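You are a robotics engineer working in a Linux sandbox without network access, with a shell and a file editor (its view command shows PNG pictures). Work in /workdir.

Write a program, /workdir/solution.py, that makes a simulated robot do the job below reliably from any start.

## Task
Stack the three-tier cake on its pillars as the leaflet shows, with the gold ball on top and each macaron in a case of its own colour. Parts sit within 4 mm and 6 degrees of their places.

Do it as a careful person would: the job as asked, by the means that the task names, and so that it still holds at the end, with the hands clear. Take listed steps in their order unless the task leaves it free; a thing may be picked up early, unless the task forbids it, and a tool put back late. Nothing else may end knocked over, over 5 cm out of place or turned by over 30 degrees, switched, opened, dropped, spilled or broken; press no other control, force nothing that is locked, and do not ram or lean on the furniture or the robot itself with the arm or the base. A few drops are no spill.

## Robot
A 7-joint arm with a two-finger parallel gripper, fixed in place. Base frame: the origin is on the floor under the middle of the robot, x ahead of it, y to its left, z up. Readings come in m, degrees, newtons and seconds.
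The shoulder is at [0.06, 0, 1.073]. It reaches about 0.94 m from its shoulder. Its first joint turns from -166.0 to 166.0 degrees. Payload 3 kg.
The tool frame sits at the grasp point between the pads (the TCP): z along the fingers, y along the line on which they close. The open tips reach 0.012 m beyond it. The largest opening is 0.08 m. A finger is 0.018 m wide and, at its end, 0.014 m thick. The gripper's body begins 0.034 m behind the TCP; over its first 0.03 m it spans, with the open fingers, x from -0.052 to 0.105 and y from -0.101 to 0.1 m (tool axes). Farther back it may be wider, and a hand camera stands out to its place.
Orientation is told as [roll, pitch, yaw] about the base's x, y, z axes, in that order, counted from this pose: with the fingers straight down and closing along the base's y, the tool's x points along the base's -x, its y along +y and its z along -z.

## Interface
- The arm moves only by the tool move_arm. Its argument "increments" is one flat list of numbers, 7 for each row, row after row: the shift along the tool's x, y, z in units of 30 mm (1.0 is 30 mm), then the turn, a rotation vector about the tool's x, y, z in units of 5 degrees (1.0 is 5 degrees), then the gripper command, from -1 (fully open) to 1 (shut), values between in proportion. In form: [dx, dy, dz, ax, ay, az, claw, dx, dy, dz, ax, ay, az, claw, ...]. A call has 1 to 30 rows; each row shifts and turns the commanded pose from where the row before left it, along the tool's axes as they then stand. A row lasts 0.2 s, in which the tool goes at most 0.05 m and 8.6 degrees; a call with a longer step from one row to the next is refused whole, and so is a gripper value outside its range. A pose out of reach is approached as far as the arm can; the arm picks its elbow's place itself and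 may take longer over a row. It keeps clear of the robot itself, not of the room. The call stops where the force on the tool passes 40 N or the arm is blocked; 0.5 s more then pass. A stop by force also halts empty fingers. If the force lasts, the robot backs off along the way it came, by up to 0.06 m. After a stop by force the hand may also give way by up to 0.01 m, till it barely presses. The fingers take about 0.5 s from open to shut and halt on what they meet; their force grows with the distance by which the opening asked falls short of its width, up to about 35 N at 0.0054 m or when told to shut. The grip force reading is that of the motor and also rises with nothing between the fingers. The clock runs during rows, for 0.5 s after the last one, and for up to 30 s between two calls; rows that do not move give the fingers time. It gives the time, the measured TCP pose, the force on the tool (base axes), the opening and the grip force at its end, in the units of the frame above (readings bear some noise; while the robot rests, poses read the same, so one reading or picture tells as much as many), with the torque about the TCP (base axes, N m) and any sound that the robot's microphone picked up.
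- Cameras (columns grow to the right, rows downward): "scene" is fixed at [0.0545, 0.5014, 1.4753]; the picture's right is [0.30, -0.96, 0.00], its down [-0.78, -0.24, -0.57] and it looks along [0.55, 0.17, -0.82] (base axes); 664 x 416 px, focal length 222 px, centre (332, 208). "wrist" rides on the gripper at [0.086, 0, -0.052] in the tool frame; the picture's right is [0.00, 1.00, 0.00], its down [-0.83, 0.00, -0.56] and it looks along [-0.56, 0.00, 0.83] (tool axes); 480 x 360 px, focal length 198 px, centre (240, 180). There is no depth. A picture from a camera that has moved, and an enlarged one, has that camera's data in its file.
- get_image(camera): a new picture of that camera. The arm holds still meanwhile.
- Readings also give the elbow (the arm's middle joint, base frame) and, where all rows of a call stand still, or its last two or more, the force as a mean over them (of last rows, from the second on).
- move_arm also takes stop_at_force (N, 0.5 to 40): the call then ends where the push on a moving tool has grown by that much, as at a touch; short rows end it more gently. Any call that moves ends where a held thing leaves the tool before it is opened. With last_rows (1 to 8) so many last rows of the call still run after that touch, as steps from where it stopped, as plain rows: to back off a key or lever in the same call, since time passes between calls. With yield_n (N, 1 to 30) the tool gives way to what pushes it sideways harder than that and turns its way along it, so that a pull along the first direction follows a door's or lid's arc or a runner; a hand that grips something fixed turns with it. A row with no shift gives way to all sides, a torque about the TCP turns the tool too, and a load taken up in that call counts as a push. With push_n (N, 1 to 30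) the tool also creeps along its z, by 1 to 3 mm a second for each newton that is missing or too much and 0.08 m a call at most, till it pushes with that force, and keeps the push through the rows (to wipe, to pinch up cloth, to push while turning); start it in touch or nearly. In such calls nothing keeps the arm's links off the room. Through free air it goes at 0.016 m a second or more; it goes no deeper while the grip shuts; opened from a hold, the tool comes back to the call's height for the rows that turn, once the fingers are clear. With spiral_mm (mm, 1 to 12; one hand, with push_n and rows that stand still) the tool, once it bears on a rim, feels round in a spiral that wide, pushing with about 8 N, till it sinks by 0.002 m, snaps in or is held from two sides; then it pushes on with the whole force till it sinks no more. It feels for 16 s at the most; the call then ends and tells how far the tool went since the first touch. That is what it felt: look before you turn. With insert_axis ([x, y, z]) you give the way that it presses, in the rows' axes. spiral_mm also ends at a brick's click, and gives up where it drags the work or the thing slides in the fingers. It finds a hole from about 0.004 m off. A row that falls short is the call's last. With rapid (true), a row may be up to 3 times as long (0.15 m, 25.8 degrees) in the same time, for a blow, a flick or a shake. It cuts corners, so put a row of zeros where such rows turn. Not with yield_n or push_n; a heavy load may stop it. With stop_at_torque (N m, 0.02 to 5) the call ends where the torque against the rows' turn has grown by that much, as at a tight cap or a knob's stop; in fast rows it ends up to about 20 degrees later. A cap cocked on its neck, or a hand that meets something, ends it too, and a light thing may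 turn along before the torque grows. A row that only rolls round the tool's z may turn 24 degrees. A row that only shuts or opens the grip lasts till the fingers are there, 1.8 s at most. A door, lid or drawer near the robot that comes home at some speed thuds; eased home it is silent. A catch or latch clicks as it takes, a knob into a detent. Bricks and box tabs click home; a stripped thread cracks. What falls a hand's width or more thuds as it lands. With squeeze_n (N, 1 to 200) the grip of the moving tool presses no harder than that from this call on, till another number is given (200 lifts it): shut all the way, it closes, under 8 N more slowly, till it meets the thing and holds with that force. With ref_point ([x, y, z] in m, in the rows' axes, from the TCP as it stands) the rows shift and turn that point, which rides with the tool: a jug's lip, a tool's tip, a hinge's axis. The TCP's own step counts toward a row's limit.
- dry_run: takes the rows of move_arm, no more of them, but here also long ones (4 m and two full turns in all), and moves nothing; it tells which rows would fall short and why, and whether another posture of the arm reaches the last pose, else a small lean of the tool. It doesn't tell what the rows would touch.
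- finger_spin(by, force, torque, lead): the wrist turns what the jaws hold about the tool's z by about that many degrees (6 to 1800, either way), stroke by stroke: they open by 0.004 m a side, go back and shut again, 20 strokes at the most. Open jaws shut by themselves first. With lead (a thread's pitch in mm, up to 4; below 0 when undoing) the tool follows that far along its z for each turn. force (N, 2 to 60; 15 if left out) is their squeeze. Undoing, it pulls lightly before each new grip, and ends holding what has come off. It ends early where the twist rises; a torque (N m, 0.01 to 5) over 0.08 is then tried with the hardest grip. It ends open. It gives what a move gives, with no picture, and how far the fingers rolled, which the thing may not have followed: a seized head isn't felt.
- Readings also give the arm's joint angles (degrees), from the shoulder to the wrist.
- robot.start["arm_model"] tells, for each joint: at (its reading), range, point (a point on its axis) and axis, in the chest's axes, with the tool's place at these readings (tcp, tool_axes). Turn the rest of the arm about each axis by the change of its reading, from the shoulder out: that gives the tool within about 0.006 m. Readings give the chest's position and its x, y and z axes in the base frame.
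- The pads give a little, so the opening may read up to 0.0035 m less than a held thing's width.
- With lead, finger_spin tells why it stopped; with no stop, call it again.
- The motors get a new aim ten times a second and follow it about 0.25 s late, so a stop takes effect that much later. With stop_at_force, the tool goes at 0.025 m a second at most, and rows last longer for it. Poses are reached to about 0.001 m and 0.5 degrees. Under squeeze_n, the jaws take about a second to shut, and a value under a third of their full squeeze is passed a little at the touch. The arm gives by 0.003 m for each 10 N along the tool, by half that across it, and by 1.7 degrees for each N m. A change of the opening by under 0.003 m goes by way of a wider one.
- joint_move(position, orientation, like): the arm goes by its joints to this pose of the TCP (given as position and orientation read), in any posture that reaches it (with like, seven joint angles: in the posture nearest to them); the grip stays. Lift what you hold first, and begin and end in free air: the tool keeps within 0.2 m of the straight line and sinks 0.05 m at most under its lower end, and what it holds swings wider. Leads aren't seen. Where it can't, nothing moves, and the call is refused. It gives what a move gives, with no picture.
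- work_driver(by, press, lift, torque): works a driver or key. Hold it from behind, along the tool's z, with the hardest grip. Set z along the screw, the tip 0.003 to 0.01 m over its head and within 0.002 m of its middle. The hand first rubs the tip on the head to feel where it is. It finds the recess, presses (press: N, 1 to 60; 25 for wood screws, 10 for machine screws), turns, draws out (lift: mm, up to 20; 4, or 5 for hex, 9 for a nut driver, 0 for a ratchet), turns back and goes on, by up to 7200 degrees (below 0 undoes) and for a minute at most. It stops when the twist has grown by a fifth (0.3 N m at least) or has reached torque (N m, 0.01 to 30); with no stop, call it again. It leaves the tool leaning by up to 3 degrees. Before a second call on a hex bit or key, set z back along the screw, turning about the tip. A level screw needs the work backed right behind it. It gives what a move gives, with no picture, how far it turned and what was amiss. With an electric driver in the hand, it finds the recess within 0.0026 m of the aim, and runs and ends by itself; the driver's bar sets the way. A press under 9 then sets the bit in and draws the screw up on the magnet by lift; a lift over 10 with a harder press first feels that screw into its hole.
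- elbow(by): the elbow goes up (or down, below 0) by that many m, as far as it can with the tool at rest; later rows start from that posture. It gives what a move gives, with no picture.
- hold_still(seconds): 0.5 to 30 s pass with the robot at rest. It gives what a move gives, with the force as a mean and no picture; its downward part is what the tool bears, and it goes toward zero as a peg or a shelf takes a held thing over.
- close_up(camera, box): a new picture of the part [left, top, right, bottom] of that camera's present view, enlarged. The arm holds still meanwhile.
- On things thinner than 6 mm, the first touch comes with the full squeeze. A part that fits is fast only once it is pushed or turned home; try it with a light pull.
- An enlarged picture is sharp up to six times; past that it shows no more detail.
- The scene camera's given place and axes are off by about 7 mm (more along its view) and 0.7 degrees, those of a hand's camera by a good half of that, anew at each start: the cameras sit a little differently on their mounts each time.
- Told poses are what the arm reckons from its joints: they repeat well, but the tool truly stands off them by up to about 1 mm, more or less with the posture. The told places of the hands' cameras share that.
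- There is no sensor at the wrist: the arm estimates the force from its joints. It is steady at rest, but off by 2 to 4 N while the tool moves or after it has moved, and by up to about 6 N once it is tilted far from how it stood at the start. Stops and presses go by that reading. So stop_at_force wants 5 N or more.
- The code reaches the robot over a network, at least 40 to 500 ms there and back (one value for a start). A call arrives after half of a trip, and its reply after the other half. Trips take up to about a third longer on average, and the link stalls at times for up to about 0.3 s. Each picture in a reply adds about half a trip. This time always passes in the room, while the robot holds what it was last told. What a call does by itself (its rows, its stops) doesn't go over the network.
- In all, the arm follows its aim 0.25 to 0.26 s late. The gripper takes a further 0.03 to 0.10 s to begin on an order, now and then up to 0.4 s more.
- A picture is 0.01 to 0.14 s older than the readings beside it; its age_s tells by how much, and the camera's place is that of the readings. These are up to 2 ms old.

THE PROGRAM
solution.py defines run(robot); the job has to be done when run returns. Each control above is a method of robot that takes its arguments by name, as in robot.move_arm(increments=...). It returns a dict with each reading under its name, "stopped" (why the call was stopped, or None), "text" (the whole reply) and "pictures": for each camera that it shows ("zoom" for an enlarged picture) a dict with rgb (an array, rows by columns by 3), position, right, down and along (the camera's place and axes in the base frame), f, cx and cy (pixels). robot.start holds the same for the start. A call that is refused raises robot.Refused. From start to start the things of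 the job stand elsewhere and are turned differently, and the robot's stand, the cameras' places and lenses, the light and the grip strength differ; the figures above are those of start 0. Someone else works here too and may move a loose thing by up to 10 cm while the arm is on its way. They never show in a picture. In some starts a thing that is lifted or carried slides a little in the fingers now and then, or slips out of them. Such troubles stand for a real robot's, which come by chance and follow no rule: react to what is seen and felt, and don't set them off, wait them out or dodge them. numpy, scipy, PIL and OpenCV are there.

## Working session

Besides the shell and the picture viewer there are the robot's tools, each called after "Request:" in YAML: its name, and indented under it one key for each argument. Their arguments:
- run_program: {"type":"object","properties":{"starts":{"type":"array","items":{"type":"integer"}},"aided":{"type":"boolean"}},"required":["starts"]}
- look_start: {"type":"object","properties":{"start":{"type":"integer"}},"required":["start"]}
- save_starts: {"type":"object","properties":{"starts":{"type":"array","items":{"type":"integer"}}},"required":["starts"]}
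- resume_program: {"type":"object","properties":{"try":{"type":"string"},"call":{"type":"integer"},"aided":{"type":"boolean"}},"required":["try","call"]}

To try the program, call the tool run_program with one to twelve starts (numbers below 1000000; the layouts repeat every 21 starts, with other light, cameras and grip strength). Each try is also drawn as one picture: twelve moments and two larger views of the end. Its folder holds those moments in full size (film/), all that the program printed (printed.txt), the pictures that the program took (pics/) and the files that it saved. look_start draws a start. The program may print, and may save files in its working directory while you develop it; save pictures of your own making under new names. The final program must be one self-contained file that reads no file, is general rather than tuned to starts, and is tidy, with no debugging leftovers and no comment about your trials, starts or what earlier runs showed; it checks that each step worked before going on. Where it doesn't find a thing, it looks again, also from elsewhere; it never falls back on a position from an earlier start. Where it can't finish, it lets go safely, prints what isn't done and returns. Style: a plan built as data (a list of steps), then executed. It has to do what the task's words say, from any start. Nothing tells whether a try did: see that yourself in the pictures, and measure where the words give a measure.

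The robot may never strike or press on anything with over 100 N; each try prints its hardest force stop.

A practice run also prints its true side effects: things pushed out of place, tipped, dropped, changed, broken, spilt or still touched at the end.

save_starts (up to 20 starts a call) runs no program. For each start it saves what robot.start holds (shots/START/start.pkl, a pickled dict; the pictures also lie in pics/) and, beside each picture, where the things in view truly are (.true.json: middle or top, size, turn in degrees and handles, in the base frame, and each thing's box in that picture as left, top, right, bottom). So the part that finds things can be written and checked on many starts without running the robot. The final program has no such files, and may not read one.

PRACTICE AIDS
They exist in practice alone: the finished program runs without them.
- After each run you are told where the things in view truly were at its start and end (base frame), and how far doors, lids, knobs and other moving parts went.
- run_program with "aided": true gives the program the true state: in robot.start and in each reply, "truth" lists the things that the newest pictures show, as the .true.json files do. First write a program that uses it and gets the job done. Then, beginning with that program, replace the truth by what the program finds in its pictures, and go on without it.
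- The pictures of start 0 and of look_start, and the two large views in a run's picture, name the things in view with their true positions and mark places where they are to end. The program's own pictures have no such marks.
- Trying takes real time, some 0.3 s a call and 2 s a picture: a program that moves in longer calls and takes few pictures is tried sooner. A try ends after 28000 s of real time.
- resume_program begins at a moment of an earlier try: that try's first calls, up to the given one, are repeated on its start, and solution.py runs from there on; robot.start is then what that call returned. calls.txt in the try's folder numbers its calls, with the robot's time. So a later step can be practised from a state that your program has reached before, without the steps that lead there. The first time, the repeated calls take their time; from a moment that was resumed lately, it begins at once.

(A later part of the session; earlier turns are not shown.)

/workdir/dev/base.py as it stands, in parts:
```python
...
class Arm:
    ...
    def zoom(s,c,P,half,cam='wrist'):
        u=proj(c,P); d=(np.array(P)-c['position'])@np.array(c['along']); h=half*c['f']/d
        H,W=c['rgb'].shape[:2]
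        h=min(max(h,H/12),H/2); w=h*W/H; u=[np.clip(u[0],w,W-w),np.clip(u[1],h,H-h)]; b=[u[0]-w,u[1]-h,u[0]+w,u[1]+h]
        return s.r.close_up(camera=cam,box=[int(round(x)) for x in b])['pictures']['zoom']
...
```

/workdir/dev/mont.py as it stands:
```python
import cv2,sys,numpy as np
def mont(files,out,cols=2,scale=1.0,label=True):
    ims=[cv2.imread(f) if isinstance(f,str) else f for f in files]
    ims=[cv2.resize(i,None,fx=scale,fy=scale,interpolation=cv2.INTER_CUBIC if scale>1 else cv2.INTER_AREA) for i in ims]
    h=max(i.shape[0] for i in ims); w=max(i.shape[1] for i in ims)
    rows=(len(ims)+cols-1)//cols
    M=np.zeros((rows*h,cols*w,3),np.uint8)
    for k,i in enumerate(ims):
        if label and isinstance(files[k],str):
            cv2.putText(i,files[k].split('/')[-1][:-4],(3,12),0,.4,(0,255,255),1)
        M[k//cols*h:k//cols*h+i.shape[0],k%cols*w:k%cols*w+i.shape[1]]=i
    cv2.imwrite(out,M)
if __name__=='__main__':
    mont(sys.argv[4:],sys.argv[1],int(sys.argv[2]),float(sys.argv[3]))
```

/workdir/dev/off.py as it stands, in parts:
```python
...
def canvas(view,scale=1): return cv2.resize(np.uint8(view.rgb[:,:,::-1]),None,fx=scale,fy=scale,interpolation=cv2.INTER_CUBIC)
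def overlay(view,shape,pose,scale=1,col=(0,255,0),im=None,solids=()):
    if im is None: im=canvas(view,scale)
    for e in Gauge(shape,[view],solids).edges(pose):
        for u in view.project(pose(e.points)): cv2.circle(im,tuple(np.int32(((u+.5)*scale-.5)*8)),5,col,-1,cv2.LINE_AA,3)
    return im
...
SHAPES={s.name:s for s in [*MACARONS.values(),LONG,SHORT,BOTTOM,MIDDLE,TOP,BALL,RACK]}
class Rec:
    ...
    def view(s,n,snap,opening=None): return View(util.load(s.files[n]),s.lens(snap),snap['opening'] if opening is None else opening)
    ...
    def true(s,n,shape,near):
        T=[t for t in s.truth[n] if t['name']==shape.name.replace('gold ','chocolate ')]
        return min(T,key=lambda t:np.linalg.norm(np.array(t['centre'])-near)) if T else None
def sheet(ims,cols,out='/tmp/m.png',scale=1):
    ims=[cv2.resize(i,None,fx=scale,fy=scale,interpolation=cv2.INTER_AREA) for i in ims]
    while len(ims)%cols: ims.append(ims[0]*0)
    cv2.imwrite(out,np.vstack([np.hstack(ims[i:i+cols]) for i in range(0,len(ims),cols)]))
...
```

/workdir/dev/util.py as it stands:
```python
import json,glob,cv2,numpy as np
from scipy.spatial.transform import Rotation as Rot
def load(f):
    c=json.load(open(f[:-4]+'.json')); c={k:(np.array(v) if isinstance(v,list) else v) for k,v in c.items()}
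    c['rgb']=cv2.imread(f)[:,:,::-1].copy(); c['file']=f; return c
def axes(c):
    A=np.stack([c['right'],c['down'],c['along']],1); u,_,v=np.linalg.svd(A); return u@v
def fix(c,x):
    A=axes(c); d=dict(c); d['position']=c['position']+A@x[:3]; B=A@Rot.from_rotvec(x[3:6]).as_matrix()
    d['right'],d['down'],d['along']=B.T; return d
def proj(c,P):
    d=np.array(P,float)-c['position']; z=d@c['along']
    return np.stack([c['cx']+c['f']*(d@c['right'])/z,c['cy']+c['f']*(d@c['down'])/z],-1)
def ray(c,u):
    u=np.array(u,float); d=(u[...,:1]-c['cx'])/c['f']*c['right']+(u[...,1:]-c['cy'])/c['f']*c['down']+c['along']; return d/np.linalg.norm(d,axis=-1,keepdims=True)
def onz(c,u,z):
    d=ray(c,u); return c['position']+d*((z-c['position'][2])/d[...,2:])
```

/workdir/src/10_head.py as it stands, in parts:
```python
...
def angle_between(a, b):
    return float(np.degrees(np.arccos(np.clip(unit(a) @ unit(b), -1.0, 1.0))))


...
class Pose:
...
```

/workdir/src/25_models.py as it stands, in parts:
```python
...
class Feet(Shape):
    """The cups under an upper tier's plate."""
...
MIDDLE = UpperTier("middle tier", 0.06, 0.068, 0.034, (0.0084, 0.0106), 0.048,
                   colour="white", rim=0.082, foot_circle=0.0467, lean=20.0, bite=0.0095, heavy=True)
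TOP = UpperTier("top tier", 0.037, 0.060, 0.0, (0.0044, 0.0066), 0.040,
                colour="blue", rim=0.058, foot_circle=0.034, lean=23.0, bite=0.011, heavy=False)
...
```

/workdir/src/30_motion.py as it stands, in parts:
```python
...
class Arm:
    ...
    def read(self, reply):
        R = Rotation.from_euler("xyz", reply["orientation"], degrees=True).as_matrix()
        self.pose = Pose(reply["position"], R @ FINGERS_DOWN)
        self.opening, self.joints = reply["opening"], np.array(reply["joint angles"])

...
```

```bash
cd /workdir; cat > /tmp/a.py <<'E'
exec(open('/workdir/dev/off.py').read())
R=Rec('runs/021_start4')
ims=[]
for it in R.items:
    if it['name'] in('measure_held','reach_for') and 'after' in it and 114<=it['after']['pic']<=122:
        sn=it['after']; v=R.view(sn['pic'],sn)
        pose=Pose(*sn['pose'])@Pose(*sn['held'][0][1]) if sn['held'] else Pose(*it['args_after'][0][2])
        ims.append(overlay(v,MIDDLE,pose))
sheet(ims,3)
E
python3 /tmp/a.py 2>&1 | head -70; grep -h -A3 "reach_for" runs/021_start{0,1,5,8,23,27}/log.txt | grep -A2 "lean 90" | grep -h "measure_held" | cut -c1-200;  grep -h -B1 "grasp.*lean 90" runs/021_start{0,1,5,8,23,27}/log.txt | grep reach_for
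```

```text
[482 p120] measure_held [0.57, 0.82] open 13.7 g34.9 in hand [-0.1 10.8 76.4] axis [ 0.6 89.4] err [1.  0.9 0.1] tilt 0.8/0 dyaw -0.4 (1.3)
[485 p121] measure_held [0.82, 0.77] open 13.7 g35.5 in hand [-0.1  9.3 75.5] axis [-0.5 89. ] err [-0.1  0.3 -1.2] tilt 1.4/0 dyaw 0.1 (0.6)
[474 p117] measure_held [0.54, 0.8] open 13.9 g20.9 in hand [  0.1 -10.1  75.6] axis [ -0.1 -89.4] err [-0.4  1.6 -0.5] tilt 0.3/0 dyaw 0.2 (1.1)
[479 p118] measure_held [0.62, 0.77] open 13.9 g28.9 in hand [ -0.  -10.4  77. ] axis [  0.2 -89.8] err [ 1.9  1.1 -0.1] tilt 0.7/1 dyaw -0.8 (1.0)
[485 p119] measure_held [0.77, 0.77] open 14.0 g28.7 in hand [  0.4 -11.7  76.2] axis [  0.9 -88.9] err [-0.4  1.   1.6] tilt 1.1/0 dyaw -0.7 (0.7)
[530 p135] measure_held [0.52, 0.76] open 13.9 g32.1 in hand [  1.5 -10.   75.6] axis [ -0.4 -89.1] err [ 1.1 -1.4 -0.6] tilt 0.4/1 dyaw -1.5 (0.9)
[536 p136] measure_held [0.76, 0.74] open 13.9 g31.7 in hand [ 1.8 -8.9 74. ] axis [ -0.7 -88.2] err [ 2.4 -1.6 -0.7] tilt 0.9/1 dyaw -0.1 (0.7)
[588 p147] measure_held [0.67, 0.71] open 13.8 g29.8 in hand [ -0.3 -12.5  78. ] axis [  0.  -87.9] err [2.  0.7 0.9] tilt 2.2/1 dyaw -0.2 (0.9)
[592 p148] measure_held [0.71, 0.72] open 13.8 g30.3 in hand [  0.4 -11.   77.7] axis [  0.  -89.8] err [ 2.1  0.4 -0.2] tilt 1.7/2 dyaw -0.0 (0.8)
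[513 p129] measure_held [0.59, 0.77] open 13.9 g25.7 in hand [-2.  13.5 78.1] axis [ 1.5 87.6] err [2.4 0.  2.4] tilt 2.8/0 dyaw -1.5 (0.9)
[519 p130] measure_held [0.77, 0.72] open 13.9 g25.8 in hand [-2.3 13.4 79.6] axis [ 1.4 87.9] err [0.1 3.8 2.7] tilt 0.6/3 dyaw -1.4 (0.8)
[477 p119] reach_for 0.57 (0.4)
[469 p116] reach_for 0.54 (0.5)
[474 p117] reach_for 0.62 (0.4)
[525 p134] reach_for 0.52 (0.5)
[583 p146] reach_for 0.67 (1.2)
[508 p128] reach_for 0.59 (0.4)
```

View /tmp/m.png

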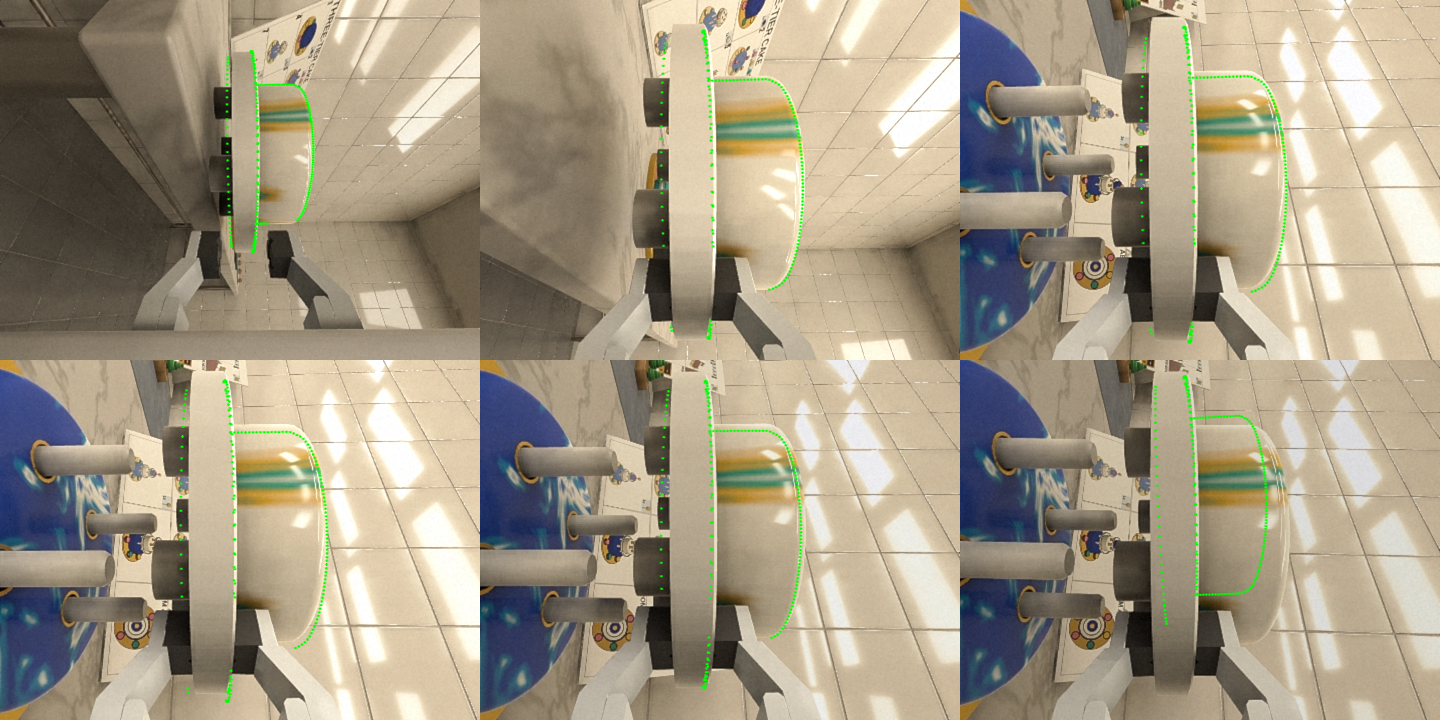

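```bash
cd /workdir; f(){ awk '/== top tier/{f=1} f' runs/021_start$1/log.txt | grep -v "stopped: stopped in row .*changed by as much" | cut -c1-200 | awk -v n=$2 'NR<=n'; }; f 4 24; echo; f 27 24; tail -8 runs/021_start27/log.txt | cut -c1-150
```

```text
[887 p233] == top tier onto the short pillars 0
[891 p235] remeasure top tier True [0.96, 0.96] err [1.5 0.5 0.1] tilt 5.2/5 dyaw -8.0 (0.2)
[898 p237] find_feet [1.0, 1.0] err [1.5 0.5 0.1] tilt 5.2/5 dyaw -0.8 (1.0)
[898 p237] choose_grips 6 [690.5 125.3 774.1] r 0.64 q [  7.  25.  51. -29.] lean 21 (0.0)
[903 p238] remeasure top tier True [0.9, 0.89] err [1.6 0.4 0.4] tilt 5.3/5 dyaw -0.8 (0.2)
[908 p239] reach_for 0.85 (0.3)
[912 p239] grasp [690.4 125.2 775.7] r 0.64 q [  7.  25.  51. -28.] lean 21 real q [5.6, 45.3, 1.9, 95.9, 23.5, 49.9, -27.1] open 5.9 (0.3)
[915 p240] measure_held [0.85, 0.45] open 5.9 g12.6 in hand [ 0.7 55.6 23.7] axis [-0.1 23. ] err [-1.7  2.6 -7.8] tilt 5.4/8 dyaw 1.2 (1.7)
[919 p241] measure_held [0.45, 0.44] open 5.9 g12.7 in hand [ 0.7 55.6 23.7] axis [-0.1 23. ] err [-2.8 -0.1 -7.5] tilt 1.0/8 dyaw 0.2 (1.1)
[920 p242] track 0.86 moved [-0.2 -0.4  0.2] 0.1 (0.2)
[923 p242] lower True off [-0.1 -0.1 -2.2] hand [492.  415.  970.6] r 0.60 q [ 40.  11.  80. -64.] lean 23 (0.0)
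[934 p243]     ['heard: thud']
[938 p245] inspect TROUBLE Trouble it doesn't sit right
[938 p245] TROUBLE Trouble it doesn't sit right
[941 p245] == top tier onto the short pillars 1
[954 p249] strays top tier near [-15.7 193.3   0. ] [] truth [(array([-18. ,  10. ,  29.1]), 180)]
[963 p252] strays top tier near [ -8.4 150.    0. ] [] truth [(array([-18. ,  10. ,  29.1]), 180)]
[972 p255] strays top tier near [ -8.4 420.    0. ] [] truth [(array([-18. ,  10. ,  29.1]), 180)]
[981 p258] strays top tier near [-308.4  150.     0. ] [] truth [(array([-18. ,  10. ,  29.1]), 180)]
[991 p261] strays top tier near [291.6 150.    0. ] [] truth [(array([-18. ,  10. ,  29.1]), 180)]
[1001 p264] strays top tier near [-308.4  420.     0. ] [] truth [(array([-18. ,  10. ,  29.1]), 180)]
[1010 p267] strays top tier near [291.6 420.    0. ] [] truth [(array([-18. ,  10. ,  29.1]), 180)]
[1020 p270] strays top tier near [591.6 150.    0. ] [] truth [(array([-18. ,  10. ,  29.1]), 180)]
[1020 p270] locate TROUBLE Trouble no top tier is in sight

[666 p165] == top tier onto the short pillars 0
[670 p167] remeasure top tier True [0.99, 0.99] err [-0.2  0.6 -0. ] tilt 0.4/0 dyaw -15.0 (0.1)
[677 p169] find_feet [0.95, 0.95] err [-0.2  0.6 -0. ] tilt 0.4/0 dyaw -0.9 (1.2)
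[677 p169] choose_grips 6 [207.6 715.4 769. ] r 0.73 q [ 74.  31.  49. -17.] lean 23 (0.0)
[681 p170] remeasure top tier True [0.98, 0.97] err [-0.   0.6 -0. ] tilt 0.3/0 dyaw -0.9 (0.2)
[686 p171] reach_for 0.85 (0.4)
[690 p171] grasp [207.5 715.5 770.5] r 0.73 q [ 74.  30.  49. -17.] lean 22 real q [83.8, 57.3, -12.8, 76.9, 43.1, 52.7, -22.4] open 5.8 (0.4)
[693 p172] measure_held [0.85, 0.72] open 5.8 g13.1 in hand [ 0.3 56.2 16. ] axis [ 0.8 13.9] err [-1.1  0.8  0.2] tilt 8.8/9 dyaw -1.1 (1.4)
[697 p173] measure_held [0.72, 0.7] open 5.8 g12.3 in hand [-0.7 55.8 15.8] axis [ 1.1 13.8] err [-1.2  0.9  0.1] tilt 0.7/1 dyaw -0.6 (0.7)
[698 p174] track 0.85 moved [ 0.1 -0.3 -0.1] 0.6 (0.2)
[701 p174] lower True off [ 1.1 -0.1 -0.4] hand [464.2 451.5 973.7] r 0.61 q [ 49.  -3.  72. -96.] lean 14 (0.0)
[709 p174] let_go [0.436, 0.421, 0.973] t53 (0.0)
[718 p177] inspect TROUBLE Trouble it doesn't sit right
[718 p177] TROUBLE Trouble it doesn't sit right
[721 p177] == top tier onto the short pillars 1
[733 p181] strays top tier near [-14.5 189.7   0. ] [] truth [(array([-17.5, 214.5, 232.4]), 53)]
[742 p184] strays top tier near [ -8.9 150.    0. ] [] truth [(array([-17.5, 214.5, 232.4]), 53)]
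[751 p187] strays top tier near [ -8.9 420.    0. ] [] truth [(array([-17.5, 214.5, 232.4]), 53)]
[760 p190] strays top tier near [-308.9  150.     0. ] [] truth [(array([-17.5, 214.5, 232.4]), 53)]
[769 p193] strays top tier near [291.1 150.    0. ] [] truth [(array([-17.5, 214.5, 232.4]), 53)]
[778 p196] strays top tier near [-308.9  420.     0. ] [] truth [(array([-17.5, 214.5, 232.4]), 53)]
[787 p199] strays top tier near [291.1 420.    0. ] [] truth [(array([-17.5, 214.5, 232.4]), 53)]
[796 p202] TROUBLE ValueError cannot reshape array of size 0 into shape (0,newaxis,2)
[796 p202] Traceback (most recent call last):
    seen = [cv2.remap(picture, grid, None, cv2.INTER_LINEAR, borderValue=UNSEEN) for picture, grid in zip(pictures, grids)]
                                                                                                      ~~~^^^^^^^^^^^^^^^^^
  File "solution.py", line 1153, in <genexpr>
    grids = (np.float32(view.project(points)).reshape(len(points), -1, 2) for view in views)
             ~~~~~~~~~~~~~~~~~~~~~~~~~~~~~~~~~~~~~~~~^^^^^^^^^^^^^^^^^^^^
ValueError: cannot reshape array of size 0 into shape (0,newaxis,2)

[796 p202] end real 2010 cpu 310
```

```bash
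cd /workdir; cat > /tmp/a.py <<'E'
exec(open('/workdir/dev/off.py').read())
ims=[]
for d,lo,hi in (('021_start4',239,241),('021_start27',171,173)):
  R=Rec('runs/'+d)
  for it in R.items:
    if it['name'] in('measure_held','reach_for') and 'after' in it and lo<=it['after']['pic']<=hi:
        sn=it['after']; v=R.view(sn['pic'],sn)
        pose=Pose(*sn['pose'])@Pose(*sn['held'][0][1]) if sn['held'] else Pose(*it['args_after'][0][2])
        ims.append(overlay(v,TOP,pose))
for n in (174,175,176): ims.append(canvas(R.view(n,sn)))
sheet(ims,3)
for it in R.items:
    if it['name']=='let_go': last=it
for k in('before','after'): sn=last[k]; print(sn['aim'][0]*1e3,sn['pose'][0]*1e3,sn['opening'],angle_between(sn['pose'][1][:,2],-Z))
E
python3 /tmp/a.py 2>&1 | head -70; sed -n 699,712p runs/021_start27/calls.txt; grep -n "^\[70[0-9]" runs/021_start27/log.txt | cut -c1-220
```

```text
[464. 451. 973.] [464. 452. 974.] 0.0054 13.950685906054542
[ 467.  456. 1056.] [ 468.  456. 1056.] 0.0799 22.91672755627906
699 1007.6 s move_arm
700 1009.4 s move_arm
701 1012.6 s move_arm
702 1014.0 s move_arm
703 1015.4 s move_arm
704 1017.9 s move_arm
705 1019.2 s move_arm
706 1021.2 s move_arm
707 1022.6 s move_arm
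708 1024.8 s move_arm
709 1026.0 s move_arm
710 1026.2 s close_up
711 1026.5 s dry_run
712 1028.9 s move_arm
208:[701 p174] lower True off [ 1.1 -0.1 -0.4] hand [464.2 451.5 973.7] r 0.61 q [ 49.  -3.  72. -96.] lean 14 (0.0)
209:[709 p174] let_go [0.436, 0.421, 0.973] t53 (0.0)
```

View /tmp/m.png

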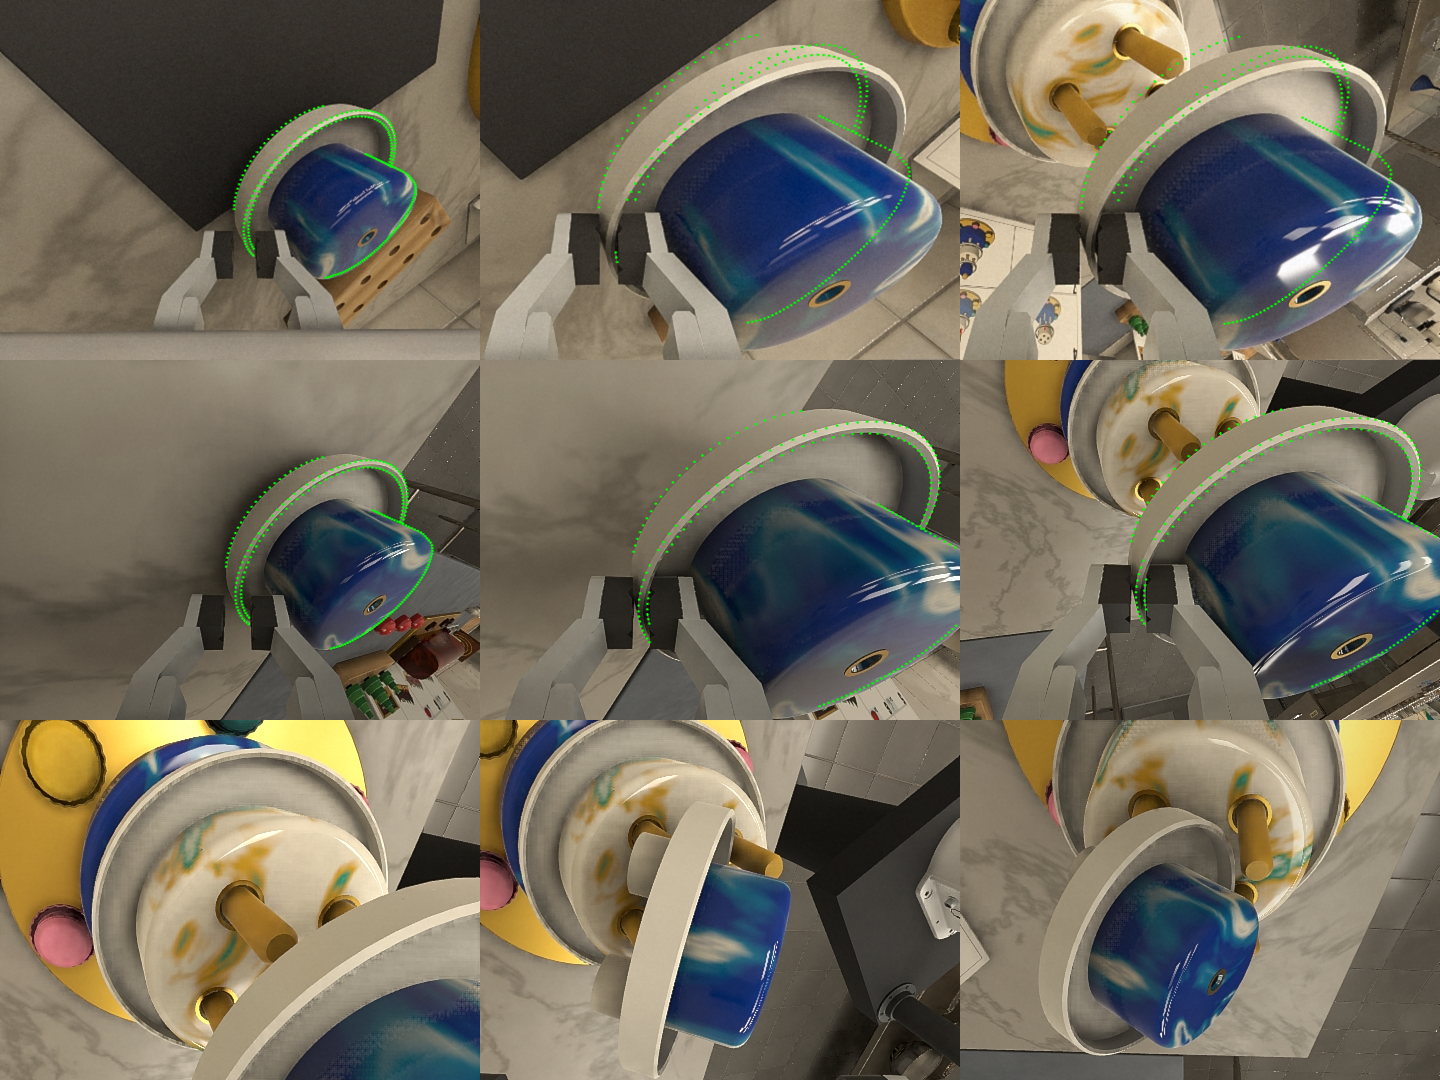

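```bash
cd /workdir; ls; ls runs | head -30; ls runs/001_start0/pics runs/002_start0/pics 2>/dev/null | head -40; ls *.png dev/*.png notes* 2>/dev/null; ls dev
```

```text
__pycache__
dev
pics
runs
shots
solution.py
src
start0
002_start3
003_start3
004_start0
005_start0
006_start0
006_start3
007_start3
008_start0
009_start0
009_start1
009_start2
009_start3
009_start4
009_start5
009_start6
009_start7
009_start8
009_start9
010_start3
011_start0
011_start5
012_start0
012_start1
012_start2
012_start3
012_start4
012_start5
012_start6
012_start7
012_start8
ba.py
base.py
build.sh
cals.pkl
collect.py
dims.py
dims2.py
droppose.pkl
drops.py
ed.py
mont.py
off.py
stats.py
t_cal.py
t_grips.py
t_held.py
t_plan.py
t_stray.py
trailer.py
util.py
v_stray.py
x_cam.py
x_drop.py
x_elbow.py
```

```bash
cd /workdir; ls pics | head -20; ls runs/002_start3/pics runs/003_start3/pics
```

```text
runs/002_start3/pics:
000_scene.json
000_scene.png
000_wrist.json
000_wrist.png
001_zoom.json
001_zoom.png
002_zoom.json
002_zoom.png
003_zoom.json
003_zoom.png
004_zoom.json
004_zoom.png

runs/003_start3/pics:
000_scene.json
000_scene.png
000_wrist.json
000_wrist.png
002_scene.json
002_scene.png
003_zoom.json
003_zoom.png
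005_scene.json
005_scene.png
006_zoom.json
006_zoom.png
008_wrist.json
008_wrist.png
009_zoom.json
009_zoom.png
010_zoom.json
010_zoom.png
011_zoom.json
011_zoom.png
012_zoom.json
012_zoom.png
```

```bash
cd /workdir; python3 -c "
import cv2,numpy as np,glob
fs=sorted(glob.glob('runs/002_start3/pics/*zoom.png'))
ims=[cv2.resize(cv2.imread(f),(664,416)) for f in fs]
cv2.imwrite('/tmp/m.png',np.vstack([np.hstack(ims[:2]),np.hstack(ims[2:4])]))"
```

```text
(no output)
```

View /tmp/m.png

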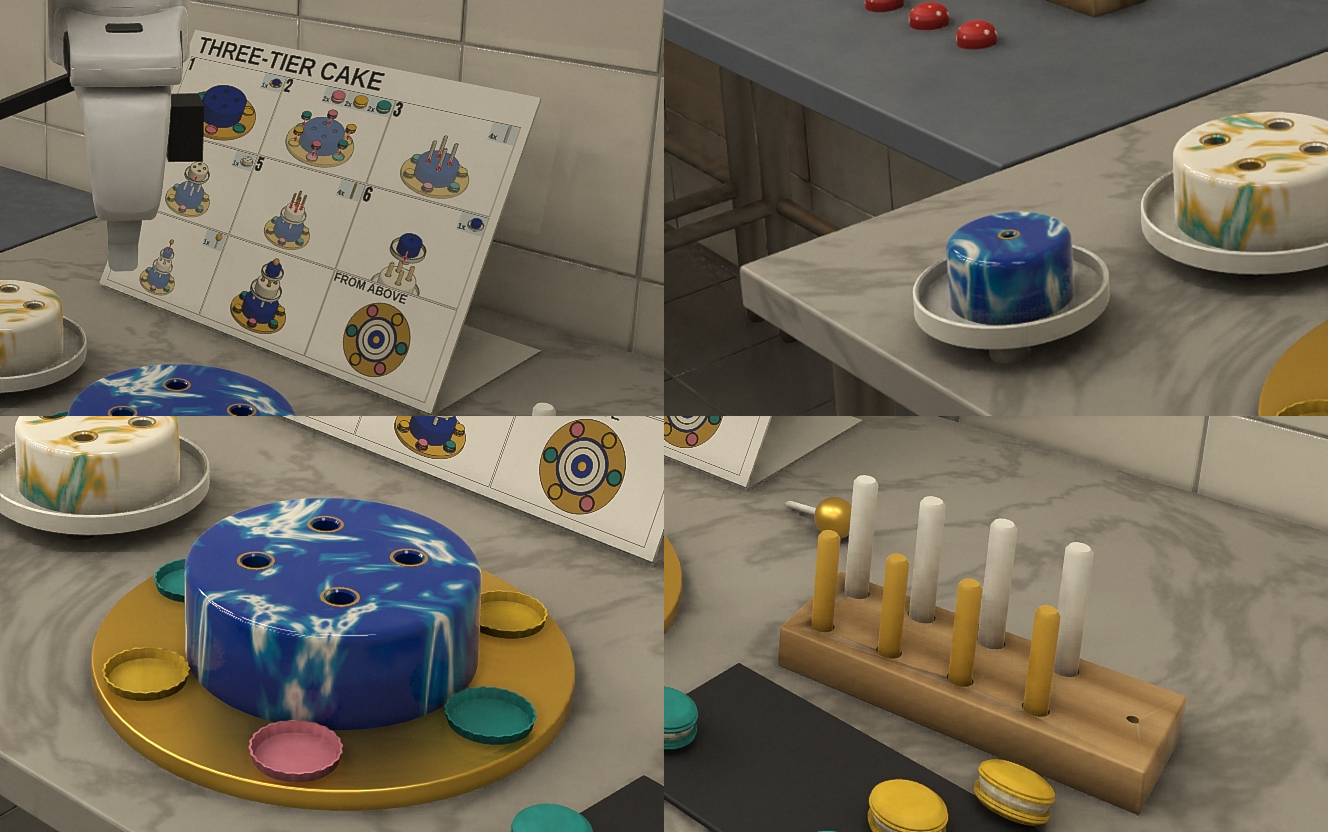

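```bash
cd /workdir
cat > dev/sidedata.py <<'E'
exec(open('/workdir/dev/off.py').read())
def side_data(dirs,level=True):
    "(dir,item,view,guess,truthpose,shape) of tier pictures in the hand"
    out=[]
    for d in dirs:
        try: R=Rec(d)
        except Exception: continue
        for it in R.items:
            if it['name'] in('measure_held','reach_for') and 'after' in it:
                sn=it['after']
                if it['name']=='reach_for':
                    nm=it['args'][0][1]; guess=pose=Pose(*it['args_after'][0][2])
                else:
                    nm=sn['held'][0][0]; guess=Pose(*sn['pose'])@Pose(*it['before']['held'][0][1]); pose=Pose(*sn['pose'])@Pose(*sn['held'][0][1])
                if 'tier' not in nm or (angle_between(sn['pose'][1][:,2],-Z)>70)!=level: continue
                sh=SHAPES[nm]; t=R.true(sn['pic'],sh,guess(sh.middle))
                v=R.view(sn['pic'],sn,None if it['name']=='measure_held' else .025 if level else .012)
                out.append(dict(d=d,name=it['name'],view=v,guess=guess,old=pose,t=t,shape=sh,sn=sn,R=R))
    return out
E
cat > /tmp/a.py <<'E'
exec(open('/workdir/dev/sidedata.py').read())
D=side_data(sorted(glob.glob('runs/01[78]_*')+glob.glob('runs/021_*')))
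print(len(D),[ (x['d'][5:],x['name'][0]) for x in D])
pickle.dump(1,open('/tmp/x','wb'))
ims=[]
for x in D:
    if x['d'].endswith(('021_start0','021_start23','021_start8')) and x['name']=='measure_held' and len(ims)<4 and x['d'] not in [i[0] for i in ims]:
        im=overlay(x['view'],x['shape'],x['old'],2); overlay(x['view'],Feet(x['shape']),x['old'],2,(0,0,255),im); ims.append((x['d'],im[:,200:800]))
sheet([i[1] for i in ims],3)
E
python3 /tmp/a.py
```

```text
43 [('017_start0', 'r'), ('017_start0', 'm'), ('017_start0', 'm'), ('017_start1', 'r'), ('017_start1', 'm'), ('017_start1', 'm'), ('017_start4', 'r'), ('017_start4', 'm'), ('017_start4', 'm'), ('017_start4', 'm'), ('017_start4', 'm'), ('017_start7', 'r'), ('017_start7', 'm'), ('017_start7', 'm'), ('017_start9', 'r'), ('017_start9', 'm'), ('021_start0', 'r'), ('021_start0', 'm'), ('021_start0', 'm'), ('021_start1', 'r'), ('021_start1', 'm'), ('021_start1', 'm'), ('021_start23', 'r'), ('021_start23', 'm'), ('021_start23', 'm'), ('021_start27', 'r'), ('021_start27', 'm'), ('021_start27', 'm'), ('021_start4', 'r'), ('021_start4', 'm'), ('021_start4', 'm'), ('021_start4', 'm'), ('021_start4', 'm'), ('021_start4', 'm'), ('021_start4', 'r'), ('021_start4', 'm'), ('021_start4', 'm'), ('021_start5', 'r'), ('021_start5', 'm'), ('021_start5', 'm'), ('021_start8', 'r'), ('021_start8', 'm'), ('021_start8', 'm')]
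```

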